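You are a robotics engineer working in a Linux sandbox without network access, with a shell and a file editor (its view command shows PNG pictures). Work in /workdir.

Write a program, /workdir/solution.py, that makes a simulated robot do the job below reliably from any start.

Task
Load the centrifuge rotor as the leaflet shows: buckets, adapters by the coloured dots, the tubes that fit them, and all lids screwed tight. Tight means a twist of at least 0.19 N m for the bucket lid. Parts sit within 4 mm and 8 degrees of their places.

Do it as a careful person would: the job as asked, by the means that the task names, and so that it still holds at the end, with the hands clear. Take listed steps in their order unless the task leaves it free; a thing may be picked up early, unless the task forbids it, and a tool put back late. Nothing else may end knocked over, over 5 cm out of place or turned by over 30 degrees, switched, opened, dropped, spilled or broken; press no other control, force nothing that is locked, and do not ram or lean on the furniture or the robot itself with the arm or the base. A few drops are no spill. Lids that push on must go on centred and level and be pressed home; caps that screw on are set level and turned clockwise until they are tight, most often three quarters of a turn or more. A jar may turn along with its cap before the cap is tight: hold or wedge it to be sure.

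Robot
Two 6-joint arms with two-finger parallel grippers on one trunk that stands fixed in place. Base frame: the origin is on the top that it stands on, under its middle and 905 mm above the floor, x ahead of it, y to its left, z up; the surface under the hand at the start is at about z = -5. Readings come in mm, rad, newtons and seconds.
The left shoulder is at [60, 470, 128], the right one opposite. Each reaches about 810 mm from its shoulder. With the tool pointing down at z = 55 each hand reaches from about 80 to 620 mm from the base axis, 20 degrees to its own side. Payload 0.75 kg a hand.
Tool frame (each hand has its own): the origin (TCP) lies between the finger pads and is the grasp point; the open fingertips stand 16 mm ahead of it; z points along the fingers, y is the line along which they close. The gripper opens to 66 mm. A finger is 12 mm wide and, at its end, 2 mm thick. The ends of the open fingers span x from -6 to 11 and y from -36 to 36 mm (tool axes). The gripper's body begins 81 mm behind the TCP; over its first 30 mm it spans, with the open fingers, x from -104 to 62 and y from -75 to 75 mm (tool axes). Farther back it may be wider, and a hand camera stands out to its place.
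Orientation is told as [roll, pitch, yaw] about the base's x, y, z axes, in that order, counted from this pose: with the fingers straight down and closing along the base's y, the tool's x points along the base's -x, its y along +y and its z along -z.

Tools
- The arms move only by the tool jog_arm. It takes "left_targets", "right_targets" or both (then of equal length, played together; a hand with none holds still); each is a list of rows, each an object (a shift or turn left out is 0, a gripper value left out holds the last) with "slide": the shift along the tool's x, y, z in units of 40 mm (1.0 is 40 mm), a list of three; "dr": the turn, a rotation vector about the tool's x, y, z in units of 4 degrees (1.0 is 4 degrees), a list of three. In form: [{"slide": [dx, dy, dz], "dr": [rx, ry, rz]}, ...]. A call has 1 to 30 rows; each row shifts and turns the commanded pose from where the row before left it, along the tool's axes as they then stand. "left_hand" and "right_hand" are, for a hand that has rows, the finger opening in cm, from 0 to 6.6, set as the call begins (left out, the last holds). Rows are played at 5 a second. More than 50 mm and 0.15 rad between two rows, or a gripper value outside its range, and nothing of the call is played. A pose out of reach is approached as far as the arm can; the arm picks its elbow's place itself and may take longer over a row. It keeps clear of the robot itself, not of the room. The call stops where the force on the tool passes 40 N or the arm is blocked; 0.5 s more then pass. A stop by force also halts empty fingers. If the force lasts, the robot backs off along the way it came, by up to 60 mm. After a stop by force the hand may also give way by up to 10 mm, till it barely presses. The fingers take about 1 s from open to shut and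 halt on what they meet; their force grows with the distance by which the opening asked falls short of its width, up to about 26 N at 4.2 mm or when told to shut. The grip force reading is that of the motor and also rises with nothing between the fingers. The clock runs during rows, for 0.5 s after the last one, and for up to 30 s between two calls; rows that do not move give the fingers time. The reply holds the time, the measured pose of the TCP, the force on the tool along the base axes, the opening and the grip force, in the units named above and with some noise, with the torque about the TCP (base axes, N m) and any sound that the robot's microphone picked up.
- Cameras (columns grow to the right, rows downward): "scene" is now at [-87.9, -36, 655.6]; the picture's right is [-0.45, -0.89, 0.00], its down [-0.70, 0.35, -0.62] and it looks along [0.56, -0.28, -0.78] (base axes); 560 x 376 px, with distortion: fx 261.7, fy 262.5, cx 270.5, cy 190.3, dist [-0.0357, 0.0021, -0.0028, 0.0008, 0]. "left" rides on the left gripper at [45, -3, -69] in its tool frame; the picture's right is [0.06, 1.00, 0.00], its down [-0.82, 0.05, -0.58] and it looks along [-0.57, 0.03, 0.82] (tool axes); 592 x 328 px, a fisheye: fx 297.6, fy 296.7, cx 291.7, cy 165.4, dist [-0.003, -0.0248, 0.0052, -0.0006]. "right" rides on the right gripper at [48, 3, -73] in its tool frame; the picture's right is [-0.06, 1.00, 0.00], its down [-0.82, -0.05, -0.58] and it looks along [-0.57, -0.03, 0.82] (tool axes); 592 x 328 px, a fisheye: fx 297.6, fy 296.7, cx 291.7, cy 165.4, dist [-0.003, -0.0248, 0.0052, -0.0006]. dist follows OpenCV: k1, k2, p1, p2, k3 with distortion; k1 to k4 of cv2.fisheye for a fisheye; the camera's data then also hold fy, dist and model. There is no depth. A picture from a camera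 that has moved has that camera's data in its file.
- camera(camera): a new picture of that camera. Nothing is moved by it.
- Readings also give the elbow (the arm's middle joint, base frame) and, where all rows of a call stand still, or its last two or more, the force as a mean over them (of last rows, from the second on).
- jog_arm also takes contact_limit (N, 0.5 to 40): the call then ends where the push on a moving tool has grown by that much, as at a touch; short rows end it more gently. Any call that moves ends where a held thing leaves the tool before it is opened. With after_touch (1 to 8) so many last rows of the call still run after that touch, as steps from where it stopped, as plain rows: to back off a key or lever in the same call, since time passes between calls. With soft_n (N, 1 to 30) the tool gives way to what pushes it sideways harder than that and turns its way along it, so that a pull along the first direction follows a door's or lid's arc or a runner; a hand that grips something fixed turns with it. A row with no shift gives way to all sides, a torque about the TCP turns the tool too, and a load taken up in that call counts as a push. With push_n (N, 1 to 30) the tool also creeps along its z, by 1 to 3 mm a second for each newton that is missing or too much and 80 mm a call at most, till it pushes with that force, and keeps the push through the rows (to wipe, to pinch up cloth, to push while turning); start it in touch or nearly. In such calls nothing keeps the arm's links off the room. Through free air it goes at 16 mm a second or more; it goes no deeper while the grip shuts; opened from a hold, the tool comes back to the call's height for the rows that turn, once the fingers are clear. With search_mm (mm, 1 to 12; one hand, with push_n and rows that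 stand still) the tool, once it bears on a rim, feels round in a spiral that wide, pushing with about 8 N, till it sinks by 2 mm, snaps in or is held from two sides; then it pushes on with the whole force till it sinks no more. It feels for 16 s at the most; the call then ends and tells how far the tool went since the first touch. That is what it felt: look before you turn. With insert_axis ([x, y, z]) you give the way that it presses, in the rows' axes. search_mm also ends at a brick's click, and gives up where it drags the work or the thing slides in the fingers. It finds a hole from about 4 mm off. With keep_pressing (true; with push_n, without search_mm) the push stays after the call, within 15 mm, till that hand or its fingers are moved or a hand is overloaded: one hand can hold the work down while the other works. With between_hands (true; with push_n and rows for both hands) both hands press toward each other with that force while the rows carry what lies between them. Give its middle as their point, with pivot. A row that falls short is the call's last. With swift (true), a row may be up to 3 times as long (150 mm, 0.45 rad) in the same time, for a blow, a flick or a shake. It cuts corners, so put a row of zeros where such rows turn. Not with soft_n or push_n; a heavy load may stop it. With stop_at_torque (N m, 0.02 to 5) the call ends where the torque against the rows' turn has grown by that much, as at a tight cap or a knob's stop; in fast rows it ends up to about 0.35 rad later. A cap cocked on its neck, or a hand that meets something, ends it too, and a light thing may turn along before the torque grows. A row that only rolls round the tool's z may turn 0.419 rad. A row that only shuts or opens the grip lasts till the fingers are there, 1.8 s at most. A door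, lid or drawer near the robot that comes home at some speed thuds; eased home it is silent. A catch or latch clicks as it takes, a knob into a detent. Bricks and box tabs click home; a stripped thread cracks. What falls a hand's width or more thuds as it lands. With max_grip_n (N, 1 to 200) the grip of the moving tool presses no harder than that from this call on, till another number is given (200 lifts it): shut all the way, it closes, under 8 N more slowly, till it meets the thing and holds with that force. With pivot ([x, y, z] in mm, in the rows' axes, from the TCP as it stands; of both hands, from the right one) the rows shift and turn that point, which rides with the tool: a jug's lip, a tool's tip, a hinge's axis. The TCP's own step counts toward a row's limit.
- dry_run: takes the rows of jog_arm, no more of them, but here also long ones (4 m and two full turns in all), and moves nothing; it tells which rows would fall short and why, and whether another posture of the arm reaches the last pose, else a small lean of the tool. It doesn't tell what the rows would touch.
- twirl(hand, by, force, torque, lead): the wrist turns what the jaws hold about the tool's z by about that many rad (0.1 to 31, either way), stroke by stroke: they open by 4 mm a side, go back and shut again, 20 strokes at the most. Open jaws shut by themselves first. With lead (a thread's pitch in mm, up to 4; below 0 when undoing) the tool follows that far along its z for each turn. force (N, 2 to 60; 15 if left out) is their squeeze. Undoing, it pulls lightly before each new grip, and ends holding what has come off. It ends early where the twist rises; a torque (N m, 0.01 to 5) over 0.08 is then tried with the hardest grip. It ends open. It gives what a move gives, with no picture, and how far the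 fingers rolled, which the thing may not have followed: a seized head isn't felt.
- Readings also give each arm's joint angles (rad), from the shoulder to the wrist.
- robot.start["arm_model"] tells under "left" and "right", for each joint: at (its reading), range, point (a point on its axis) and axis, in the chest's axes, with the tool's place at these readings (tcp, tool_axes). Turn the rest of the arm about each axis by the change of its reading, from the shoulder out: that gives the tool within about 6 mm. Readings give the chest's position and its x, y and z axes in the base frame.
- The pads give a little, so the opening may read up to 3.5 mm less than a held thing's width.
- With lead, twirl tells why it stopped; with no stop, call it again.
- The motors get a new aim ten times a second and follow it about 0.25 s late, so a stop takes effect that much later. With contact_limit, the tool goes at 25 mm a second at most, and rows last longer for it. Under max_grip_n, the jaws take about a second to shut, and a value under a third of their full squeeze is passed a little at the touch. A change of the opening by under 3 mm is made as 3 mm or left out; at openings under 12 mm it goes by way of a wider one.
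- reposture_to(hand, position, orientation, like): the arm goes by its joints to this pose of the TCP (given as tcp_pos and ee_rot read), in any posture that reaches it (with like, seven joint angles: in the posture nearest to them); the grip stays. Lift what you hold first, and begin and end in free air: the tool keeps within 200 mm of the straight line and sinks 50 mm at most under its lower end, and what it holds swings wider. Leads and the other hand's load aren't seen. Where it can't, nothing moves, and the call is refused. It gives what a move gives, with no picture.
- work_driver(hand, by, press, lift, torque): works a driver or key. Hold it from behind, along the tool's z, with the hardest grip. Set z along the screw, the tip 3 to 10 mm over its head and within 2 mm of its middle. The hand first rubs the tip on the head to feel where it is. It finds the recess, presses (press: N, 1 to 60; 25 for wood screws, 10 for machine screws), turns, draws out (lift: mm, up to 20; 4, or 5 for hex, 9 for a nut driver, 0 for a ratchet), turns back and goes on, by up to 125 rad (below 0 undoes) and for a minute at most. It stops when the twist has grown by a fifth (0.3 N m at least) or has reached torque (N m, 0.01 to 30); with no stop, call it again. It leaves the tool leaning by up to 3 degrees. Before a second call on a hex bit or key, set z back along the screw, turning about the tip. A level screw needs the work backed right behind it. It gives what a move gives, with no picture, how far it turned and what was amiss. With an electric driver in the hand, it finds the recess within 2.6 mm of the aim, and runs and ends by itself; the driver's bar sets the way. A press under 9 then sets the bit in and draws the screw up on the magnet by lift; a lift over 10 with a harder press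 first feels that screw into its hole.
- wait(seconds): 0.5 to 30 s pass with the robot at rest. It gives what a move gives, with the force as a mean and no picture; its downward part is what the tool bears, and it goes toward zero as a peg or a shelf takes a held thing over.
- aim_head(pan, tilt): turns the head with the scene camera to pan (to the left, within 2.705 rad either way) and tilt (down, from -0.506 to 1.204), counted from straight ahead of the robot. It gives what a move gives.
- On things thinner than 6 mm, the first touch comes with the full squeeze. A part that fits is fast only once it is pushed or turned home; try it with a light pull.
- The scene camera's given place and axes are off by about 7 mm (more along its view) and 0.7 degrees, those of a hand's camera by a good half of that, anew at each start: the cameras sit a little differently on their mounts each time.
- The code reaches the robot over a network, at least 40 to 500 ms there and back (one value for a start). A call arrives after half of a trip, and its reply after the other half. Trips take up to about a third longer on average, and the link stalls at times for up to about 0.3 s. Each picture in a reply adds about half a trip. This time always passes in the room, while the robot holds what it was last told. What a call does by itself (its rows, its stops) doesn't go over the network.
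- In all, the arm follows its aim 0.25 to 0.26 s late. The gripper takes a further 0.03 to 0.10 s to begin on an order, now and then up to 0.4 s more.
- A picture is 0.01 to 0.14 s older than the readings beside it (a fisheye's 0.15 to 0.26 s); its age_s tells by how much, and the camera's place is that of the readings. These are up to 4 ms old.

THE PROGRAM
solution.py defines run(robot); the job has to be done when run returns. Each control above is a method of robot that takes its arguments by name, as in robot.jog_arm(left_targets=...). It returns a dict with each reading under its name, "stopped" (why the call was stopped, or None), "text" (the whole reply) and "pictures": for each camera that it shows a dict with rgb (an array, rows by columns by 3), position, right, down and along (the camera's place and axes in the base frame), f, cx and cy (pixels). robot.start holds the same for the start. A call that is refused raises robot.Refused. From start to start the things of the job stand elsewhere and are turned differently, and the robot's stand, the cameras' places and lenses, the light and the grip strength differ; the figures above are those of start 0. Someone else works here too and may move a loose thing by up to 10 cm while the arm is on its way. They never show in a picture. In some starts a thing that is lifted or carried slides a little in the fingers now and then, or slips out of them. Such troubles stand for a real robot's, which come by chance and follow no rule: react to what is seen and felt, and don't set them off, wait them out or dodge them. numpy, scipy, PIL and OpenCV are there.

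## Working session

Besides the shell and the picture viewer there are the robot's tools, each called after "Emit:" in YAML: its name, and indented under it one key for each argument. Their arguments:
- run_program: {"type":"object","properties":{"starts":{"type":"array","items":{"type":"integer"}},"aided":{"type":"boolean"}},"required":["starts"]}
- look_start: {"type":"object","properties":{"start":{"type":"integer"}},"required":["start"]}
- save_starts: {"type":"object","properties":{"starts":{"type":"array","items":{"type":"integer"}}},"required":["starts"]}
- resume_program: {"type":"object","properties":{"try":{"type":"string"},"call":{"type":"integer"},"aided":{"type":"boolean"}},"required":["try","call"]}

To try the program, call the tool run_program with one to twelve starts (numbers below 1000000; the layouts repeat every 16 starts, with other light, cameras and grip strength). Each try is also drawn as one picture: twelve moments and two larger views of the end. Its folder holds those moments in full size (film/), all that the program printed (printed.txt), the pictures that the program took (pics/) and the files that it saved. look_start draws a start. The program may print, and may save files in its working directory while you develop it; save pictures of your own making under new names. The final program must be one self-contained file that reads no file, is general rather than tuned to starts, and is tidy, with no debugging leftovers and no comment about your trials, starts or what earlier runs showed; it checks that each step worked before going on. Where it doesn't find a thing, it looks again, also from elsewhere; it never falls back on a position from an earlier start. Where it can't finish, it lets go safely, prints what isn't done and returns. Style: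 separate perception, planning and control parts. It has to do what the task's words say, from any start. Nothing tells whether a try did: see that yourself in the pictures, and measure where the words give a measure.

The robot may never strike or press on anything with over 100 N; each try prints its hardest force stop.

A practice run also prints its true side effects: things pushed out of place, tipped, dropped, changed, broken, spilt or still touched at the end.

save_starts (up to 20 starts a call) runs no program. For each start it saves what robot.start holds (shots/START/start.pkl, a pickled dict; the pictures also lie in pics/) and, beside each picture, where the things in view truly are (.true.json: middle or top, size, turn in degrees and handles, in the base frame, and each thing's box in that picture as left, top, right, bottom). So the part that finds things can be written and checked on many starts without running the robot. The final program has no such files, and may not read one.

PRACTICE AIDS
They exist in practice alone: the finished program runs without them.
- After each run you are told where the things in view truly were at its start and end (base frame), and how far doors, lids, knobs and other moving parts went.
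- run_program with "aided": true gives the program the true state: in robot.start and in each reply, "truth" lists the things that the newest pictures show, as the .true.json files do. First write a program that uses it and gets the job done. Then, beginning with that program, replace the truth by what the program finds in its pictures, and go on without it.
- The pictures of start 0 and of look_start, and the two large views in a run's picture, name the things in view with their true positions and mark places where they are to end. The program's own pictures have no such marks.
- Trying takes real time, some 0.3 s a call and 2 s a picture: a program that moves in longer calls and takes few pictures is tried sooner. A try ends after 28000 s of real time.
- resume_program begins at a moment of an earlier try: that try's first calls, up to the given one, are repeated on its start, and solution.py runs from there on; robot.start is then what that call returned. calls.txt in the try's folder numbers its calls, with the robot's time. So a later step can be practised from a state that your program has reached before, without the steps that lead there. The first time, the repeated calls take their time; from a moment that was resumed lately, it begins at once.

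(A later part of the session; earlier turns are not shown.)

View /workdir/tmp/sc0.png

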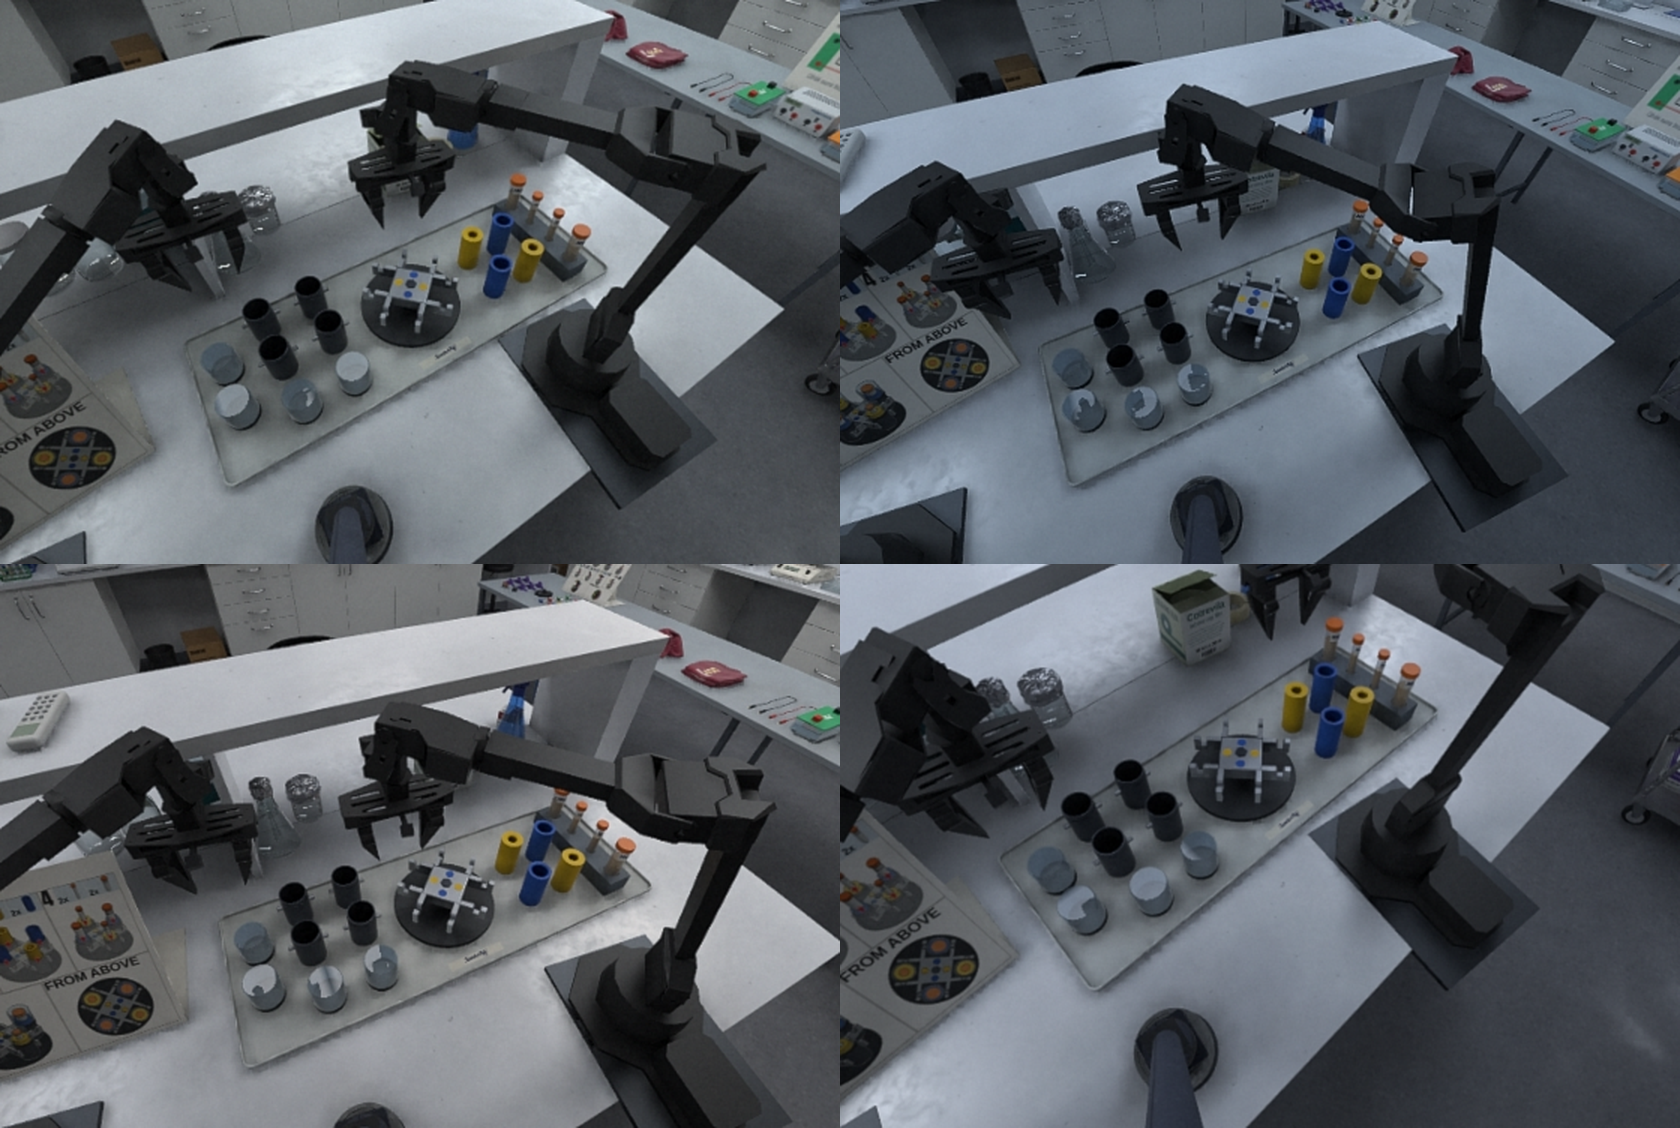

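View /workdir/tmp/sc1.png

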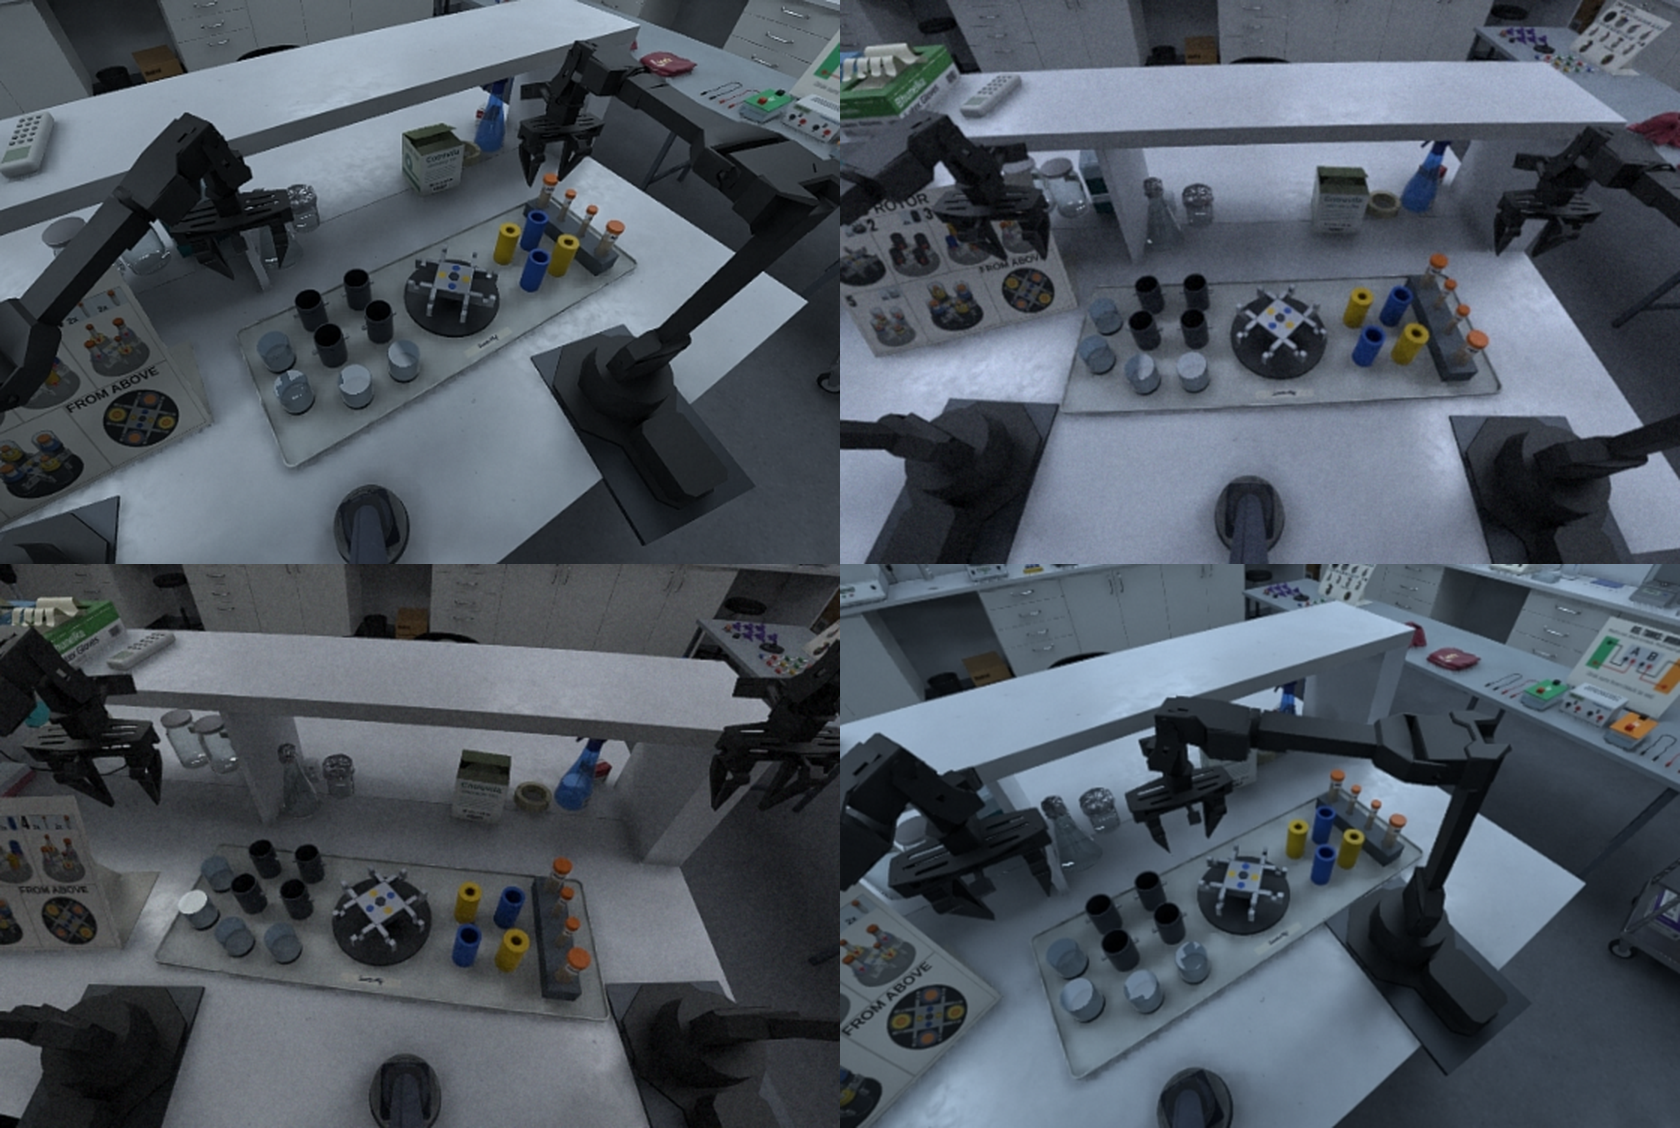

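View /workdir/tmp/sc2.png

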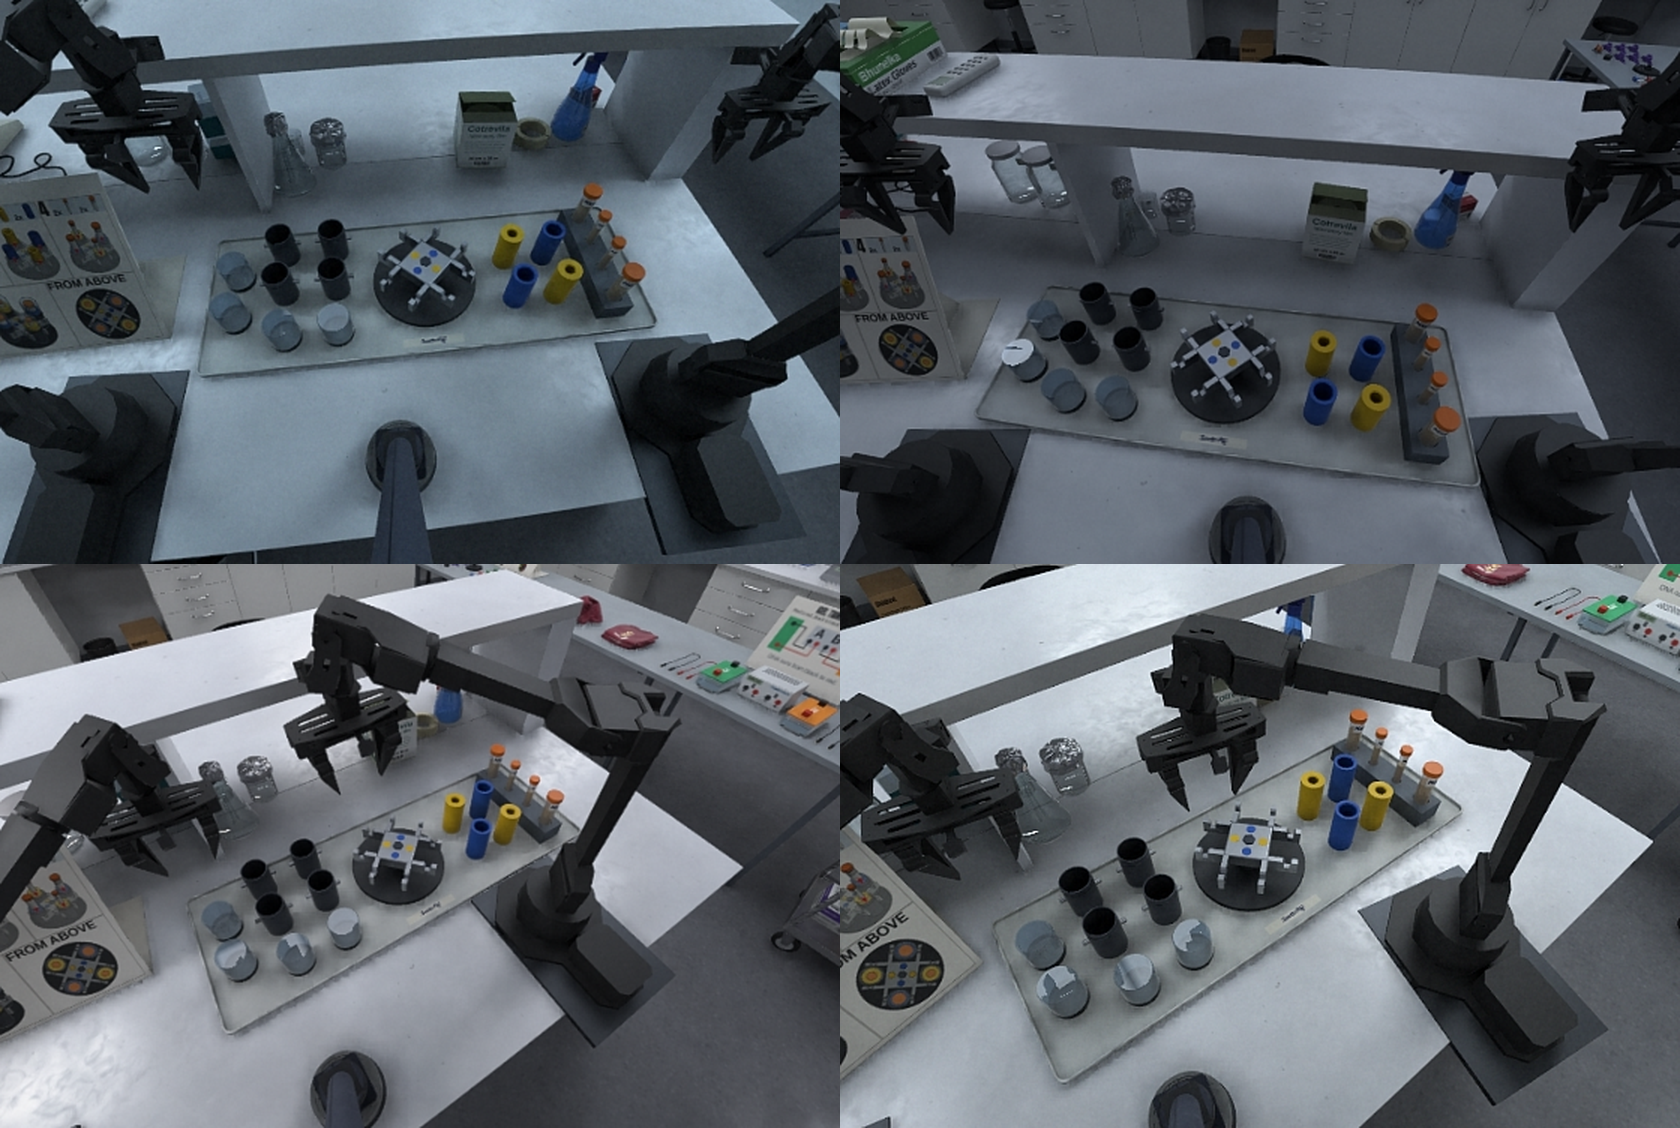

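View /workdir/tmp/sc3.png

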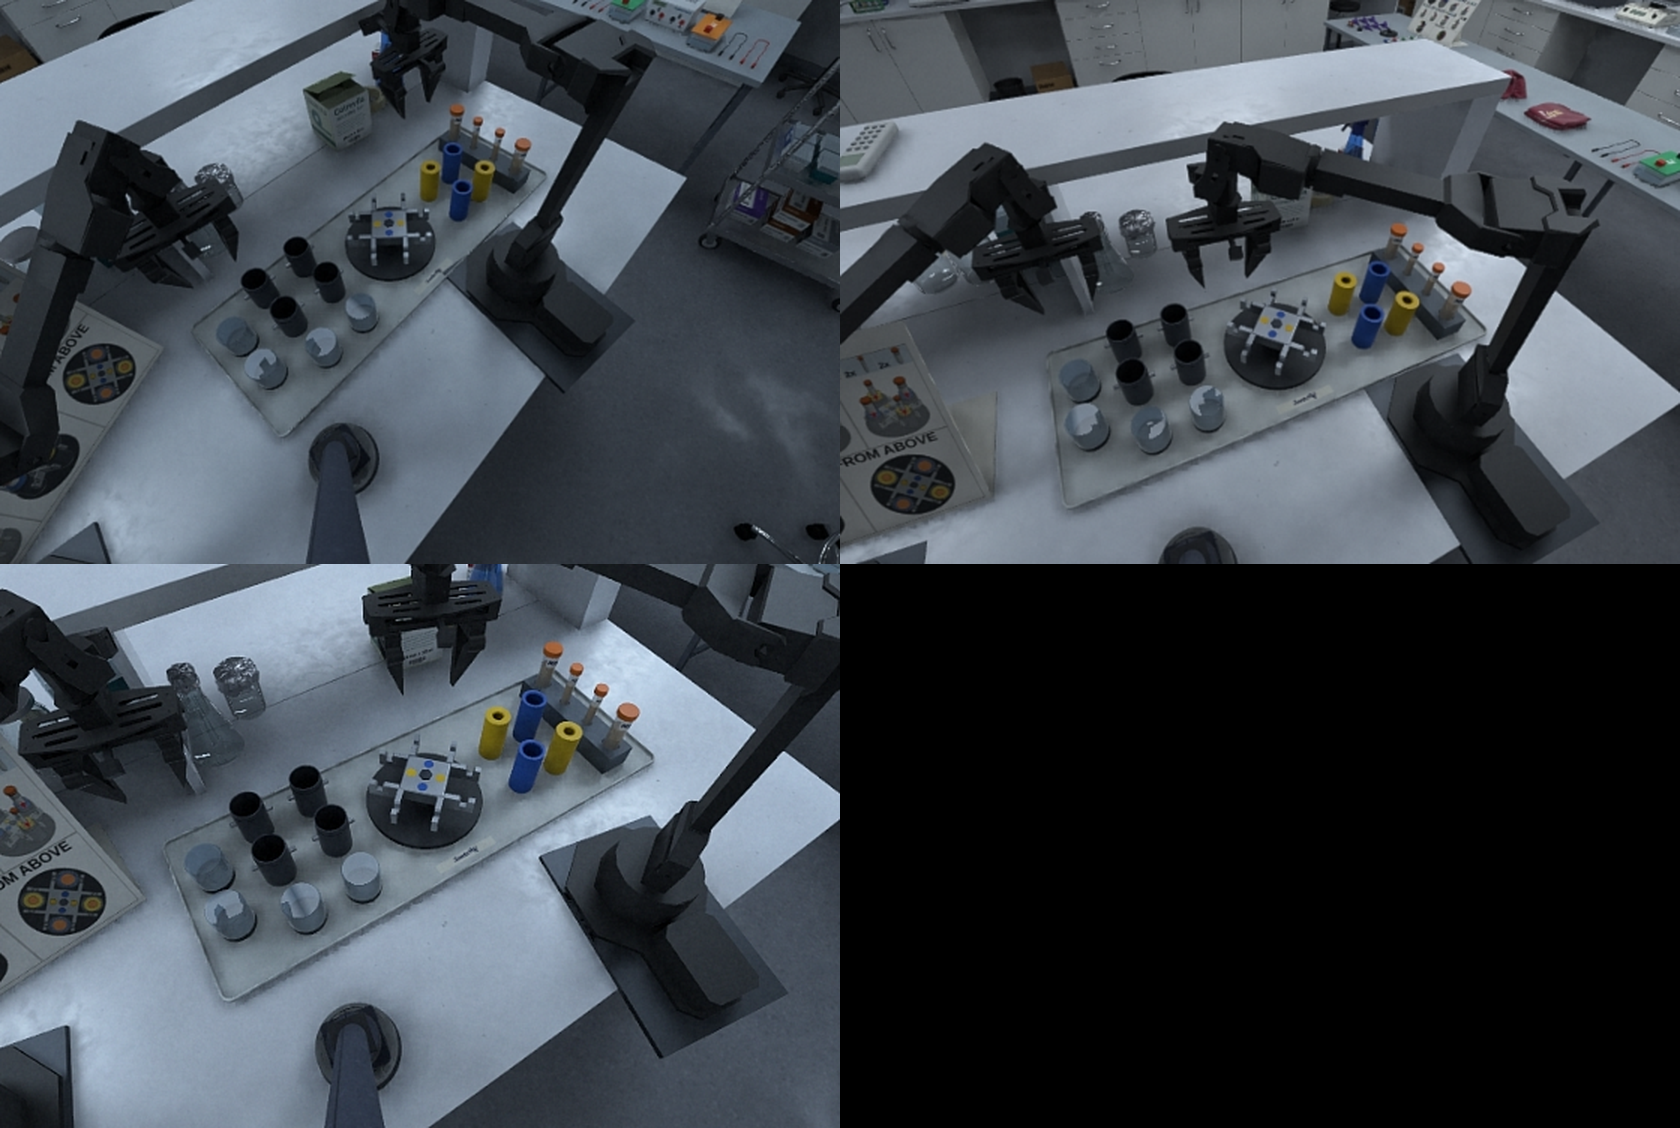

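```bash
cd /workdir; cat > tmp/tab.py <<'E'
import json,pickle,numpy as np
np.set_printoptions(precision=3,suppress=True,linewidth=200)
for i in [0,1,2,3,4,5,6,7,8,10,11,12,13,14,15]:
    t=json.load(open(f'shots/{i}/pics/000_scene.true.json'))['things']
    d=pickle.load(open(f'shots/{i}/start.pkl','rb'))
    print('start',i,len(t),d['left_tcp_pos'],d['right_tcp_pos'],d['head pan, tilt'],d['pictures']['scene']['position'],d['pictures']['scene']['f'],d['pictures']['right']['f'],d['pictures']['right']['rgb'].shape)
    for n in ['bucket lid','rotor bucket','tube adapter','wide','slim']:
        print('   ',n[-7:],' '.join('(%d,%d|%d)'%(o['centre'][0],o['centre'][1],o['yaw']) for o in t if n in o['name']),[ (o['size'],o['foot_top_z']) for o in t if n in o['name']][0])
E
python3 tmp/tab.py
```

```text
start 0 16 [350.9, 54.7, 231.5] [337.7, -247.4, 233.5] [-0.464, 0.901] [-87.9 -36.  655.6] 261.7 297.6 (328, 592, 3)
    ket lid (211,-88|-85) (203,7|-85) (240,105|-85) (330,112|-85) ([57.0, 57.0, 62.0], [-1.0, 61.0])
     bucket (300,-81|5) (292,19|5) (390,-73|5) (382,26|5) ([52.0, 72.0, 78.0], [-1.0, 77.0])
    adapter (268,-420|-85) (358,-412|-85) (364,-492|-85) (274,-499|-85) ([43.0, 43.0, 90.0], [-1.0, 89.0])
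    wide (249,-592|-85) (434,-577|-85) ([34.0, 34.0, 115.0], [3.0, 118.0])
    slim (311,-587|-85) (372,-582|-85) ([22.0, 22.0, 115.0], [3.0, 118.0])
start 1 16 [315.8, 160.9, 227.6] [336.1, -111.9, 257.5] [-0.351, 0.892] [-83.8 -27.8 656.3] 247.3 297.6 (328, 592, 3)
    ket lid (204,-39|-82) (191,55|-82) (222,155|-82) (311,168|-82) ([57.0, 57.0, 62.0], [-6.0, 56.0])
     bucket (293,-26|8) (279,73|8) (382,-14|8) (368,85|8) ([52.0, 72.0, 78.0], [-6.0, 72.0])
    adapter (282,-367|-82) (371,-354|-82) (382,-433|-82) (293,-446|-82) ([43.0, 43.0, 90.0], [-6.0, 84.0])
    wide (273,-539|-82) (458,-513|-82) ([34.0, 34.0, 115.0], [-2.0, 113.0])
    slim (335,-531|-82) (396,-522|-82) ([22.0, 22.0, 115.0], [-2.0, 113.0])
start 2 16 [335.4, 114.0, 227.5] [323.0, -144.4, 227.6] [-0.298, 0.812] [-78.1 -25.1 663.1] 269.7 297.6 (328, 592, 3)
    ket lid (241,-83|-83) (229,11|-83) (262,111|-83) (351,122|-83) ([57.0, 57.0, 62.0], [-6.0, 56.0])
     bucket (330,-72|7) (318,27|7) (420,-61|7) (407,38|7) ([52.0, 72.0, 78.0], [-6.0, 72.0])
    adapter (312,-412|-83) (402,-401|-83) (412,-480|-83) (322,-491|-83) ([43.0, 43.0, 90.0], [-6.0, 84.0])
    wide (301,-585|-83) (485,-562|-83) ([34.0, 34.0, 115.0], [-2.0, 113.0])
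    slim (362,-577|-83) (424,-569|-83) ([22.0, 22.0, 115.0], [-2.0, 113.0])
start 3 16 [290.5, 17.2, 234.7] [395.9, -469.7, 230.6] [-0.62, 1.058] [-103.   -40.6  643.8] 293.4 297.6 (328, 592, 3)
    ket lid (222,-180|-83) (210,-86|-83) (242,14|-83) (332,25|-83) ([57.0, 57.0, 62.0], [3.0, 65.0])
     bucket (311,-169|7) (298,-70|7) (400,-158|7) (388,-59|7) ([52.0, 72.0, 78.0], [3.0, 81.0])
    adapter (294,-509|-83) (383,-498|-83) (393,-577|-83) (304,-588|-83) ([43.0, 43.0, 90.0], [3.0, 93.0])
    wide (282,-682|-83) (467,-658|-83) ([34.0, 34.0, 115.0], [7.0, 122.0])
    slim (344,-674|-83) (405,-666|-83) ([22.0, 22.0, 115.0], [7.0, 122.0])
start 4 16 [349.4, 59.3, 231.0] [395.5, -470.8, 226.2] [-0.34, 0.902] [-84.1 -26.9 655.5] 258.2 297.6 (328, 592, 3)
    ket lid (226,-129|-79) (207,-36|-79) (232,66|-79) (320,84|-79) ([57.0, 57.0, 62.0], [-1.0, 61.0])
     bucket (314,-111|11) (294,-13|11) (402,-93|11) (382,5|11) ([52.0, 72.0, 78.0], [-1.0, 77.0])
    adapter (322,-451|-79) (410,-433|-79) (426,-512|-79) (338,-530|-79) ([43.0, 43.0, 90.0], [-1.0, 89.0])
    wide (323,-624|-79) (506,-587|-79) ([34.0, 34.0, 115.0], [3.0, 118.0])
    slim (384,-612|-79) (445,-600|-79) ([22.0, 22.0, 115.0], [3.0, 118.0])
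start 5 16 [315.6, 371.2, 256.5] [395.5, -470.5, 204.6] [0.033, 0.881] [-78.3   2.8 657.2] 246.6 297.6 (328, 592, 3)
    ket lid (227,111|-86) (220,206|-86) (258,304|-86) (348,311|-86) ([57.0, 57.0, 62.0], [-3.0, 59.0])
     bucket (317,118|4) (309,218|4) (407,125|4) (399,224|4) ([52.0, 72.0, 78.0], [-3.0, 75.0])
    adapter (282,-221|-86) (372,-214|-86) (378,-294|-86) (288,-301|-86) ([43.0, 43.0, 90.0], [-3.0, 87.0])
    wide (262,-393|-86) (448,-379|-86) ([34.0, 34.0, 115.0], [1.0, 116.0])
    slim (324,-388|-86) (386,-383|-86) ([22.0, 22.0, 115.0], [1.0, 116.0])
start 6 16 [326.0, 391.2, 314.8] [300.1, -469.8, 325.7] [-0.012, 0.862] [-77.2  -1.  658.7] 248.6 297.6 (328, 592, 3)
    ket lid (240,225|-98) (252,319|-98) (310,407|-98) (399,395|-98) ([57.0, 57.0, 62.0], [-4.0, 58.0])
     bucket (329,213|-8) (342,312|-8) (418,201|-8) (431,300|-8) ([52.0, 72.0, 78.0], [-4.0, 74.0])
    adapter (224,-111|-98) (314,-123|-98) (303,-202|-98) (214,-190|-98) ([43.0, 43.0, 90.0], [-4.0, 86.0])
    wide (169,-275|-98) (353,-300|-98) ([34.0, 34.0, 115.0], [0.0, 115.0])
    slim (230,-283|-98) (292,-292|-98) ([22.0, 22.0, 115.0], [0.0, 115.0])
start 7 16 [275.0, 93.2, 283.1] [315.2, -162.2, 228.7] [-0.506, 0.86] [-87.5 -40.3 658.9] 240.9 297.6 (328, 592, 3)
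    ket lid (202,-90|-86) (195,5|-86) (233,103|-86) (323,110|-86) ([57.0, 57.0, 62.0], [-5.0, 57.0])
     bucket (292,-83|4) (284,17|4) (382,-77|4) (374,23|4) ([52.0, 72.0, 78.0], [-5.0, 73.0])
    adapter (257,-422|-86) (346,-415|-86) (352,-495|-86) (262,-501|-86) ([43.0, 43.0, 90.0], [-5.0, 85.0])
    wide (236,-594|-86) (422,-580|-86) ([34.0, 34.0, 115.0], [-1.0, 114.0])
    slim (298,-589|-86) (360,-585|-86) ([22.0, 22.0, 115.0], [-1.0, 114.0])
start 8 16 [311.7, 279.8, 302.0] [401.7, -597.5, 218.4] [-0.066, 1.016] [-87.1  -4.9 646.8] 256.9 297.6 (328, 592, 3)
    ket lid (222,100|-88) (218,195|-88) (259,292|-88) (349,295|-88) ([57.0, 57.0, 62.0], [0.0, 62.0])
     bucket (312,104|2) (308,204|2) (402,108|2) (398,207|2) ([52.0, 72.0, 78.0], [0.0, 78.0])
    adapter (267,-234|-88) (357,-230|-88) (360,-310|-88) (270,-314|-88) ([43.0, 43.0, 90.0], [0.0, 90.0])
    wide (241,-405|-88) (427,-397|-88) ([34.0, 34.0, 115.0], [4.0, 119.0])
    slim (303,-402|-88) (365,-400|-88) ([22.0, 22.0, 115.0], [4.0, 119.0])
start 10 16 [329.8, 427.2, 316.3] [300.2, -470.1, 325.4] [-0.023, 0.873] [-77.8  -1.8 657.9] 261.4 297.6 (328, 592, 3)
    ket lid (207,214|-99) (221,308|-99) (281,394|-99) (370,380|-99) ([57.0, 57.0, 62.0], [1.0, 63.0])
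     bucket (295,200|-9) (311,298|-9) (384,185|-9) (400,284|-9) ([52.0, 72.0, 78.0], [1.0, 79.0])
    adapter (183,-122|-99) (272,-136|-99) (260,-215|-99) (171,-201|-99) ([43.0, 43.0, 90.0], [1.0, 91.0])
    wide (124,-284|-99) (308,-314|-99) ([34.0, 34.0, 115.0], [5.0, 120.0])
    slim (185,-294|-99) (246,-304|-99) ([22.0, 22.0, 115.0], [5.0, 120.0])
start 11 16 [349.8, 55.5, 227.1] [290.7, -202.5, 308.9] [-0.553, 0.894] [-91.1 -42.6 656.2] 249.0 297.6 (328, 592, 3)
    ket lid (232,-113|-90) (232,-18|-90) (278,77|-90) (368,77|-90) ([57.0, 57.0, 62.0], [-5.0, 57.0])
     bucket (322,-113|0) (322,-13|0) (412,-113|0) (412,-13|0) ([52.0, 72.0, 78.0], [-5.0, 73.0])
    adapter (261,-448|-90) (351,-448|-90) (351,-528|-90) (261,-528|-90) ([43.0, 43.0, 90.0], [-5.0, 85.0])
    wide (228,-618|-90) (414,-618|-90) ([34.0, 34.0, 115.0], [-1.0, 114.0])
    slim (290,-618|-90) (352,-618|-90) ([22.0, 22.0, 115.0], [-1.0, 114.0])
start 12 16 [330.4, 128.4, 234.0] [311.8, -168.2, 234.3] [-0.449, 0.918] [-88.  -34.6 653.6] 304.5 297.6 (328, 592, 3)
    ket lid (213,-88|-79) (196,6|-79) (223,107|-79) (311,124|-79) ([57.0, 57.0, 62.0], [0.0, 62.0])
     bucket (302,-71|11) (283,27|11) (390,-55|11) (372,43|11) ([52.0, 72.0, 78.0], [0.0, 78.0])
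    adapter (304,-412|-79) (392,-395|-79) (407,-474|-79) (318,-490|-79) ([43.0, 43.0, 90.0], [0.0, 90.0])
    wide (302,-585|-79) (485,-551|-79) ([34.0, 34.0, 115.0], [4.0, 119.0])
    slim (363,-574|-79) (424,-562|-79) ([22.0, 22.0, 115.0], [4.0, 119.0])
start 13 16 [290.4, -0.8, 225.2] [395.5, -469.8, 223.4] [-0.679, 1.038] [-104.5  -44.8  645.1] 243.1 297.6 (328, 592, 3)
    ket lid (185,-171|-82) (171,-77|-82) (202,24|-82) (291,37|-82) ([57.0, 57.0, 62.0], [-5.0, 57.0])
     bucket (274,-157|8) (260,-59|8) (363,-144|8) (349,-45|8) ([52.0, 72.0, 78.0], [-5.0, 73.0])
    adapter (264,-498|-82) (353,-485|-82) (364,-564|-82) (275,-577|-82) ([43.0, 43.0, 90.0], [-5.0, 85.0])
    wide (256,-671|-82) (440,-643|-82) ([34.0, 34.0, 115.0], [-1.0, 114.0])
    slim (317,-662|-82) (379,-653|-82) ([22.0, 22.0, 115.0], [-1.0, 114.0])
start 14 16 [346.3, 77.3, 235.4] [318.5, -155.7, 236.1] [-0.356, 0.833] [-80.7 -29.5 661.3] 263.8 297.6 (328, 592, 3)
    ket lid (212,-79|-87) (207,16|-87) (247,113|-87) (337,117|-87) ([57.0, 57.0, 62.0], [3.0, 65.0])
     bucket (302,-75|3) (297,25|3) (392,-70|3) (387,30|3) ([52.0, 72.0, 78.0], [3.0, 81.0])
    adapter (258,-412|-87) (348,-408|-87) (352,-488|-87) (262,-492|-87) ([43.0, 43.0, 90.0], [3.0, 93.0])
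    wide (234,-584|-87) (420,-574|-87) ([34.0, 34.0, 115.0], [7.0, 122.0])
    slim (296,-581|-87) (358,-577|-87) ([22.0, 22.0, 115.0], [7.0, 122.0])
start 15 16 [327.2, 136.0, 228.2] [349.6, -230.4, 250.6] [-0.374, 1.044] [-93.9 -26.  644.8] 304.7 297.6 (328, 592, 3)
    ket lid (221,-81|-80) (204,13|-80) (231,114|-80) (320,130|-80) ([57.0, 57.0, 62.0], [-6.0, 56.0])
     bucket (309,-65|10) (291,34|10) (398,-49|10) (380,50|10) ([52.0, 72.0, 78.0], [-6.0, 72.0])
    adapter (310,-405|-80) (398,-389|-80) (412,-468|-80) (324,-484|-80) ([43.0, 43.0, 90.0], [-6.0, 84.0])
    wide (307,-578|-80) (490,-545|-80) ([34.0, 34.0, 115.0], [-2.0, 113.0])
    slim (368,-567|-80) (429,-556|-80) ([22.0, 22.0, 115.0], [-2.0, 113.0])
```

```bash
cd /workdir; mkdir -p dev; cat > dev/base0.py <<'E'
import numpy as np, pickle, time, os
from scipy.spatial.transform import Rotation as Rot
np.set_printoptions(precision=3,suppress=True,linewidth=200)
DOWN=np.diag([-1.,1.,-1.])
def rot_of(rpy): return Rot.from_euler('xyz',rpy).as_matrix()@DOWN
class Dev:
    def __init__(s,robot):
        s.robot=robot; s.r=robot.start; s.log=[]; s.state=dict(robot.start)
    def call(s,name,tag='',**k):
        t=time.time()
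        r=getattr(s.robot,name)(**k); s.r=r; s.state.update(r)
        s.log.append(dict(name=name,tag=tag,args=k,reply=r,wall=time.time()-t)); return r
    def pose(s,h): return np.array(s.state[h+'_tcp_pos'],float),rot_of(s.state[h+'_ee_rot'])
    def rows(s,p0,R0,p1,R1,step=30,ang=0.12):
        rv=Rot.from_matrix(R0.T@R1).as_rotvec(); n=int(max(1,np.ceil(np.linalg.norm(p1-p0)/step),np.ceil(np.linalg.norm(rv)/ang)))
        out=[];R=R0
        for i in range(n):
            out.append(dict(slide=list(R.T@(p1-p0)/n/40),dr=list(np.degrees(rv)/n/4))); R=R@Rot.from_rotvec(rv/n).as_matrix()
        return out
    def move(s,h,p,rpy,step=30,**k):
        p0,R0=s.pose(h); rows=s.rows(p0,R0,np.array(p,float),rot_of(rpy) if np.size(rpy)==3 else rpy,step)
        for i in range(0,len(rows),30): r=s.call('jog_arm',**{h+'_targets':rows[i:i+30]},**k)
        print('move',h,np.array(p),np.array(rpy) if np.size(rpy)==3 else '','->',r[h+'_tcp_pos'],r[h+'_ee_rot'],r[h+'_wrist_force'],r['stopped'],r['time'],list(r.get('pictures',{})),'%.2f'%s.log[-1]['wall'])
        return r
    def cam(s,c,tag=''):
        r=s.call('camera',tag=tag,camera=c); return r
    def save(s):
        pickle.dump(dict(start=s.robot.start,log=s.log),open('log.pkl','wb'))
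E
cat > dev/e1.py <<'E'
def run(robot):
    d=Dev(robot); print(os.getcwd(),os.listdir('.'),[a for a in dir(robot) if a[0]!='_'])
    try:
        r=d.move('right',[300,-250,233],[0,0,0]); print(r['text']); print([k for k in r])
        for i in range(3):
            r=d.call('jog_arm',right_targets=[dict(slide=[0,0,0])]); print(r['right_tcp_pos'],r['right_ee_rot'],r['time'])
        r=d.cam('right'); print(r['text'],[k for k in r],d.log[-1]['wall'])
        d.move('right',[260,-250,200],[0,0,0]); d.cam('right')
        d.move('right',[300,-250,180],[0,0.5,0]); d.cam('right')
        d.move('right',[300,-250,130],[0,0.5,0]); d.cam('right')
        d.move('right',[250,-250,120],[0,0,0]); d.cam('right')
        d.move('right',[215,-250,100],[0,-0.3,0]); d.cam('right')
        d.move('right',[250,-250,230],[0,0,0])
        d.move('left',[270,30,180],[0,0,0]); d.cam('left')
        d.move('left',[250,20,120],[0,0,0]); d.cam('left')
        d.move('left',[190,20,110],[0,0,0]); d.cam('left')
        d.move('left',[190,20,230],[0,0,0])
        d.move('left',[230,330,260],[0,-0.3,0.6]); d.cam('left')
        d.move('left',[230,100,260],[0,0,0])
        r=d.call('aim_head',pan=0.8,tilt=0.8); print(r['text'],list(r['pictures']))
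        d.cam('scene')
    finally: d.save()
E
cat dev/base0.py dev/e1.py > solution.py
```

```text
(no output)
```

Emit:
run_program:
  starts: [0]
  aided: true

```text
start 0: the program ran to its end; ended at 26 s after 28 calls; force stops 0; side effects: none; picture: runs/003_start0/film.png
truly, at the start (base frame, mm): rotor bucket middle [300.0, -81.0, 38.0], turned 5.0 degrees; tube adapter middle [268.0, -420.0, 44.0], turned -85.0 degrees; wide culture tube middle [249.0, -592.0, 60.0], turned -85.0 degrees; rotor bucket middle [292.0, 19.0, 38.0], turned 5.0 degrees; tube adapter middle [358.0, -412.0, 44.0], turned -85.0 degrees; slim culture tube middle [311.0, -587.0, 60.0], turned -85.0 degrees; rotor bucket middle [390.0, -73.0, 38.0], turned 5.0 degrees; tube adapter middle [364.0, -492.0, 44.0], turned -85.0 degrees; wide culture tube middle [434.0, -577.0, 60.0], turned -85.0 degrees; rotor bucket middle [382.0, 26.0, 38.0], turned 5.0 degrees; tube adapter middle [274.0, -499.0, 44.0], turned -85.0 degrees; slim culture tube middle [372.0, -582.0, 60.0], turned -85.0 degrees; bucket lid middle [211.0, -88.0, 30.0], turned -85.0 degrees; bucket lid middle [203.0, 7.0, 30.0], turned -85.0 degrees; bucket lid middle [240.0, 105.0, 30.0], turned -85.0 degrees; bucket lid middle [330.0, 112.0, 30.0], turned -85.0 degrees
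truly, at the end (base frame, mm): rotor bucket middle [300.0, -81.0, 38.0], turned 5.0 degrees; tube adapter middle [268.0, -420.0, 44.0], turned -85.0 degrees; wide culture tube middle [249.0, -592.0, 60.0], turned -85.0 degrees; rotor bucket middle [292.0, 19.0, 38.0], turned 5.0 degrees; tube adapter middle [358.0, -412.0, 44.0], turned -85.0 degrees; slim culture tube middle [311.0, -587.0, 60.0], turned -85.0 degrees; rotor bucket middle [390.0, -73.0, 38.0], turned 5.0 degrees; tube adapter middle [364.0, -492.0, 44.0], turned -85.0 degrees; rotor bucket middle [382.0, 26.0, 38.0], turned 5.0 degrees; tube adapter middle [274.0, -499.0, 44.0], turned -85.0 degrees; bucket lid middle [211.0, -88.0, 30.0], turned -85.0 degrees; bucket lid middle [203.0, 7.0, 30.0], turned -85.0 degrees; bucket lid middle [240.0, 105.0, 30.0], turned -85.0 degrees; bucket lid middle [330.0, 112.0, 30.0], turned -85.0 degrees; centrifuge rotor middle [314.0, -250.0, 35.0], turned -85.0 degrees; rotor tray middle [314.0, -250.0, 1.0], turned -85.0 degrees
out the tool's z of", 'chest position', 'chest axes', 'head pan, tilt', 'truth', 'pictures']
[303.1, -249.1, 228.4] [-0.014, 0.014, -0.002] 1.8
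[303.1, -249.1, 228.4] [-0.014, 0.014, -0.002] 2.6
[303.1, -249.1, 228.4] [-0.014, 0.014, -0.002] 3.5
taken ['stopped', 'text', 'taken', 'truth', 'pictures'] 0.7975103855133057
move right [ 260 -250  200] [0 0 0] -> [260.7, -248.6, 201.7] [0.001, -0.005, 0.0] [8.4, 8.7, 3.9] None 4.7 [] 0.66
move right [ 300 -250  180] [0.  0.5 0. ] -> [295.5, -252.8, 184.4] [0.014, 0.477, 0.009] [-10.1, -6.5, -3.5] None 6.5 [] 1.01
move right [ 300 -250  130] [0.  0.5 0. ] -> [302.0, -247.9, 134.4] [0.012, 0.494, 0.007] [0.7, 0.6, 5.0] None 7.8 [] 0.70
move right [ 250 -250  120] [0 0 0] -> [250.3, -250.6, 111.9] [-0.021, 0.033, -0.004] [8.3, 8.4, -0.1] None 9.6 [] 1.08
move right [ 215 -250  100] [ 0.  -0.3  0. ] -> [215.1, -250.0, 100.1] [-0.002, -0.306, -0.009] [4.9, 10.5, -1.2] None 11.0 [] 0.80
move right [ 250 -250  230] [0 0 0] -> [245.5, -252.4, 233.2] [0.016, -0.019, 0.014] [-6.2, -6.4, -7.0] None 13.0 [] 1.18
move left [270  30 180] [0 0 0] -> [272.1, 29.7, 168.8] [0.024, 0.009, 0.0] [9.5, -18.7, 4.3] None 14.5 [] 1.12
move left [250  20 120] [0 0 0] -> [249.4, 18.4, 122.5] [-0.003, -0.003, 0.001] [7.8, -15.9, 2.5] None 15.9 [] 0.81
move left [190  20 110] [0 0 0] -> [190.5, 20.3, 109.3] [-0.003, -0.003, 0.001] [5.0, -16.9, 0.1] None 17.3 [] 0.83
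move left [190  20 230] [0 0 0] -> [188.1, 22.1, 230.4] [-0.007, -0.007, 0.002] [-1.0, 4.2, -7.0] None 19.1 [] 1.08
move left [230 330 260] [ 0.  -0.3  0.6] -> [229.9, 328.0, 264.7] [-0.023, -0.281, 0.593] [4.4, -8.1, 4.9] None 21.9 [] 2.02
move left [230 100 260] [0 0 0] -> [233.1, 106.2, 260.7] [0.009, -0.008, 0.014] [-5.3, 12.4, -8.4] None 24.3 [] 1.44
time: 26.3
left_tcp_pos: [233.2, 105.3, 260.1]
left_ee_rot: [0.009, -0.007, 0.012]
left_wrist_force: [-5.7, 13.5, -7.3]
left_wrist_torque: [-0.21, -0.18, 0.03]
left_grip_width: 65.9
left_grasp_force: 0.1
left_joint angles: [1.133, 0.166, 0.0, 1.251, -0.01, 1.73, 1.143]
left_elbow: [105.9, 372.1, 414.0]
right_tcp_pos: [245.9, -252.6, 233.3]
right_ee_rot: [0.017, -0.016, 0.014]
right_wrist_force: [-7.2, -6.0, -5.8]
right_wrist_torque: [0.11, -0.23, -0.01]
right_grip_width: 65.9
right_grasp_force: 0.1
right_joint angles: [0.864, -0.257, 0.0, 1.829, 0.0, 1.546, 0.85]
right_elbow: [48.1, -484.2, 433.1]
chest position: [0.1, 0.3, 128.1]
chest axes: [[1.0, 0.0, 0.0], [0.0, 1.0, 0.0], [0.0, 0.0, 1.0]]
head pan, tilt: [0.801, 0.801] []
```

```bash
cd /workdir; ls -R runs/003_start0 | head -70; head -c 3500 runs/003_start0/printed.txt; cat runs/003_start0/calls.txt | cut -c1-200 | head -12
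```

```text
runs/003_start0:
calls.txt
film
film.png
log.pkl
pics
printed.txt
solution.py

runs/003_start0/film:
00_0s.png
01_6s.png
02_6s.png
03_13s.png
04_13s.png
05_19s.png
06_19s.png
07_24s.png
08_24s.png
09_26s.png
10_26s.png
11_26s.png

runs/003_start0/pics:
000_left.json
000_left.png
000_right.json
000_right.png
000_scene.json
000_scene.png
005_right.json
005_right.png
007_right.json
007_right.png
010_right.json
010_right.png
012_right.json
012_right.png
014_right.json
014_right.png
016_right.json
016_right.png
020_left.json
020_left.png
022_left.json
022_left.png
024_left.json
024_left.png
028_left.json
028_left.png
032_scene.json
032_scene.png
/workdir/runs/003_start0 ['.link', 'solution.py', 'printed.txt', 'pics'] ['Refused', 'start']
move right [ 300 -250  233] [0 0 0] -> [304.0, -249.0, 228.6] [-0.014, 0.014, -0.003] [10.2, 8.4, 4.7] None 1.0 [] 0.65
time: 1.0
left_tcp_pos: [351.5, 55.0, 231.5]
left_ee_rot: [0.014, 0.004, 0.0]
left_wrist_force: [5.0, -7.4, 4.9]
left_wrist_torque: [0.1, 0.19, 0.0]
left_grip_width: 65.9
left_grasp_force: 0.0
left_joint angles: [0.96, 0.637, 0.0, 0.604, -0.005, 1.915, 0.958]
left_elbow: [190.1, 285.1, 334.1]
right_tcp_pos: [304.0, -249.0, 228.6]
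right_ee_rot: [-0.014, 0.014, -0.003]
right_wrist_force: [10.2, 8.4, 4.7]
right_wrist_torque: [-0.23, 0.15, 0.03]
right_grip_width: 65.9
right_grasp_force: 0.0
right_joint angles: [0.737, -0.087, 0.0, 1.67, 0.0, 1.58, 0.738]
right_elbow: [85.0, -448.1, 431.9]
right joints allow a turn about the tool's z of: [2.269, -3.665]
chest position: [0.1, 0.3, 128.1]
chest axes: [[1.0, 0.0, 0.0], [0.0, 1.0, 0.0], [0.0, 0.0, 1.0]]
head pan, tilt: [-0.464, 0.901]
['stopped', 'text', 'time', 'left_tcp_pos', 'left_ee_rot', 'left_wrist_force', 'left_wrist_torque', 'left_grip_width', 'left_grasp_force', 'left_joint angles', 'left_elbow', 'right_tcp_pos', 'right_ee_rot', 'right_wrist_force', 'right_wrist_torque', 'right_grip_width', 'right_grasp_force', 'right_joint angles', 'right_elbow', "right joints allow a turn about the tool's z of", 'chest position', 'chest axes', 'head pan, tilt', 'truth', 'pictures']
[303.1, -249.1, 228.4] [-0.014, 0.014, -0.002] 1.8
[303.1, -249.1, 228.4] [-0.014, 0.014, -0.002] 2.6
[303.1, -249.1, 228.4] [-0.014, 0.014, -0.002] 3.5
taken ['stopped', 'text', 'taken', 'truth', 'pictures'] 0.7975103855133057
move right [ 260 -250  200] [0 0 0] -> [260.7, -248.6, 201.7] [0.001, -0.005, 0.0] [8.4, 8.7, 3.9] None 4.7 [] 0.66
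move right [ 300 -250  180] [0.  0.5 0. ] -> [295.5, -252.8, 184.4] [0.014, 0.477, 0.009] [-10.1, -6.5, -3.5] None 6.5 [] 1.01
move right [ 300 -250  130] [0.  0.5 0. ] -> [302.0, -247.9, 134.4] [0.012, 0.494, 0.007] [0.7, 0.6, 5.0] None 7.8 [] 0.70
move right [ 250 -250  120] [0 0 0] -> [250.3, -250.6, 111.9] [-0.021, 0.033, -0.004] [8.3, 8.4, -0.1] None 9.6 [] 1.08
move right [ 215 -250  100] [ 0.  -0.3  0. ] -> [215.1, -250.0, 100.1] [-0.002, -0.306, -0.009] [4.9, 10.5, -1.2] None 11.0 [] 0.80
move right [ 250 -250  230] [0 0 0] -> [245.5, -252.4, 233.2] [0.016, -0.019, 0.014] [-6.2, -6.4, -7.0] None 13.0 [] 1.18
move left [270  30 180] [0 0 0] -> [272.1, 29.7, 168.8] [0.024, 0.009, 0.0] [9.5, -18.7, 4.3] None 14.5 [] 1.12
move left [250  20 120] [0 0 0] -> [249.4, 18.4, 122.5] [-0.003, -0.003, 0.001] [7.8, -15.9, 2.5] None 15.9 [] 0.81
move left [190  20 110] [0 0 0] -> [190.5, 20.3, 109.3] [-0.003, -0.003, 0.001] [5.0, -16.9, 0.1] None 17.3 [] 0.83
move left [190  20 230] [0 0 0] -> [188.1, 22.1, 230.4] [-0.007, -0.007, 0.002] [-1.0, 4.2, -7.0] None 19.1 [] 1.08
move left [230 330 260] [ 0.  -0.3  0.6] -> [229.9, 328.0, 264.7] [-0.023, -0.281, 0.593] [4.4, -8.1, 4.9] None 21.9 [] 2.02
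move left [230 100 260] [0 0 0] -> [233.1, 106.2, 260.7] [0.009, -0.008, 0.014] [-5.3, 12.4, -8.4] None 24.3 [] 1.44
time: 26.3
left_tcp_pos: [233.2, 105.3, 260.1]
left_ee_rot: [0.009, -0.007, 0.012]
left_wrist_force: [-5.7, 13.5, -7.3]
left_wrist_torque: [-0.21, -0.18, 0.03]
left_grip_width: 65.9
left_grasp_force: 0.1
left_joint angles: [1.133, 0.166, 0.0, 1.251, -0.01, 1.73, 1.143]
left_elbow: [105.9, 372.1, 414.0]
right_tcp_pos: [245.9, -252.6, 233.3]
right_ee_rot: [0.017, -0.016, 0.014]
1 1.0 s jog_arm
2 1.8 s jog_arm
3 2.6 s jog_arm
4 3.5 s jog_arm
5 3.6 s camera
6 4.7 s jog_arm
7 4.8 s camera
8 6.5 s jog_arm
9 6.7 s camera
10 7.8 s jog_arm
11 7.9 s camera
12 9.6 s jog_arm
```

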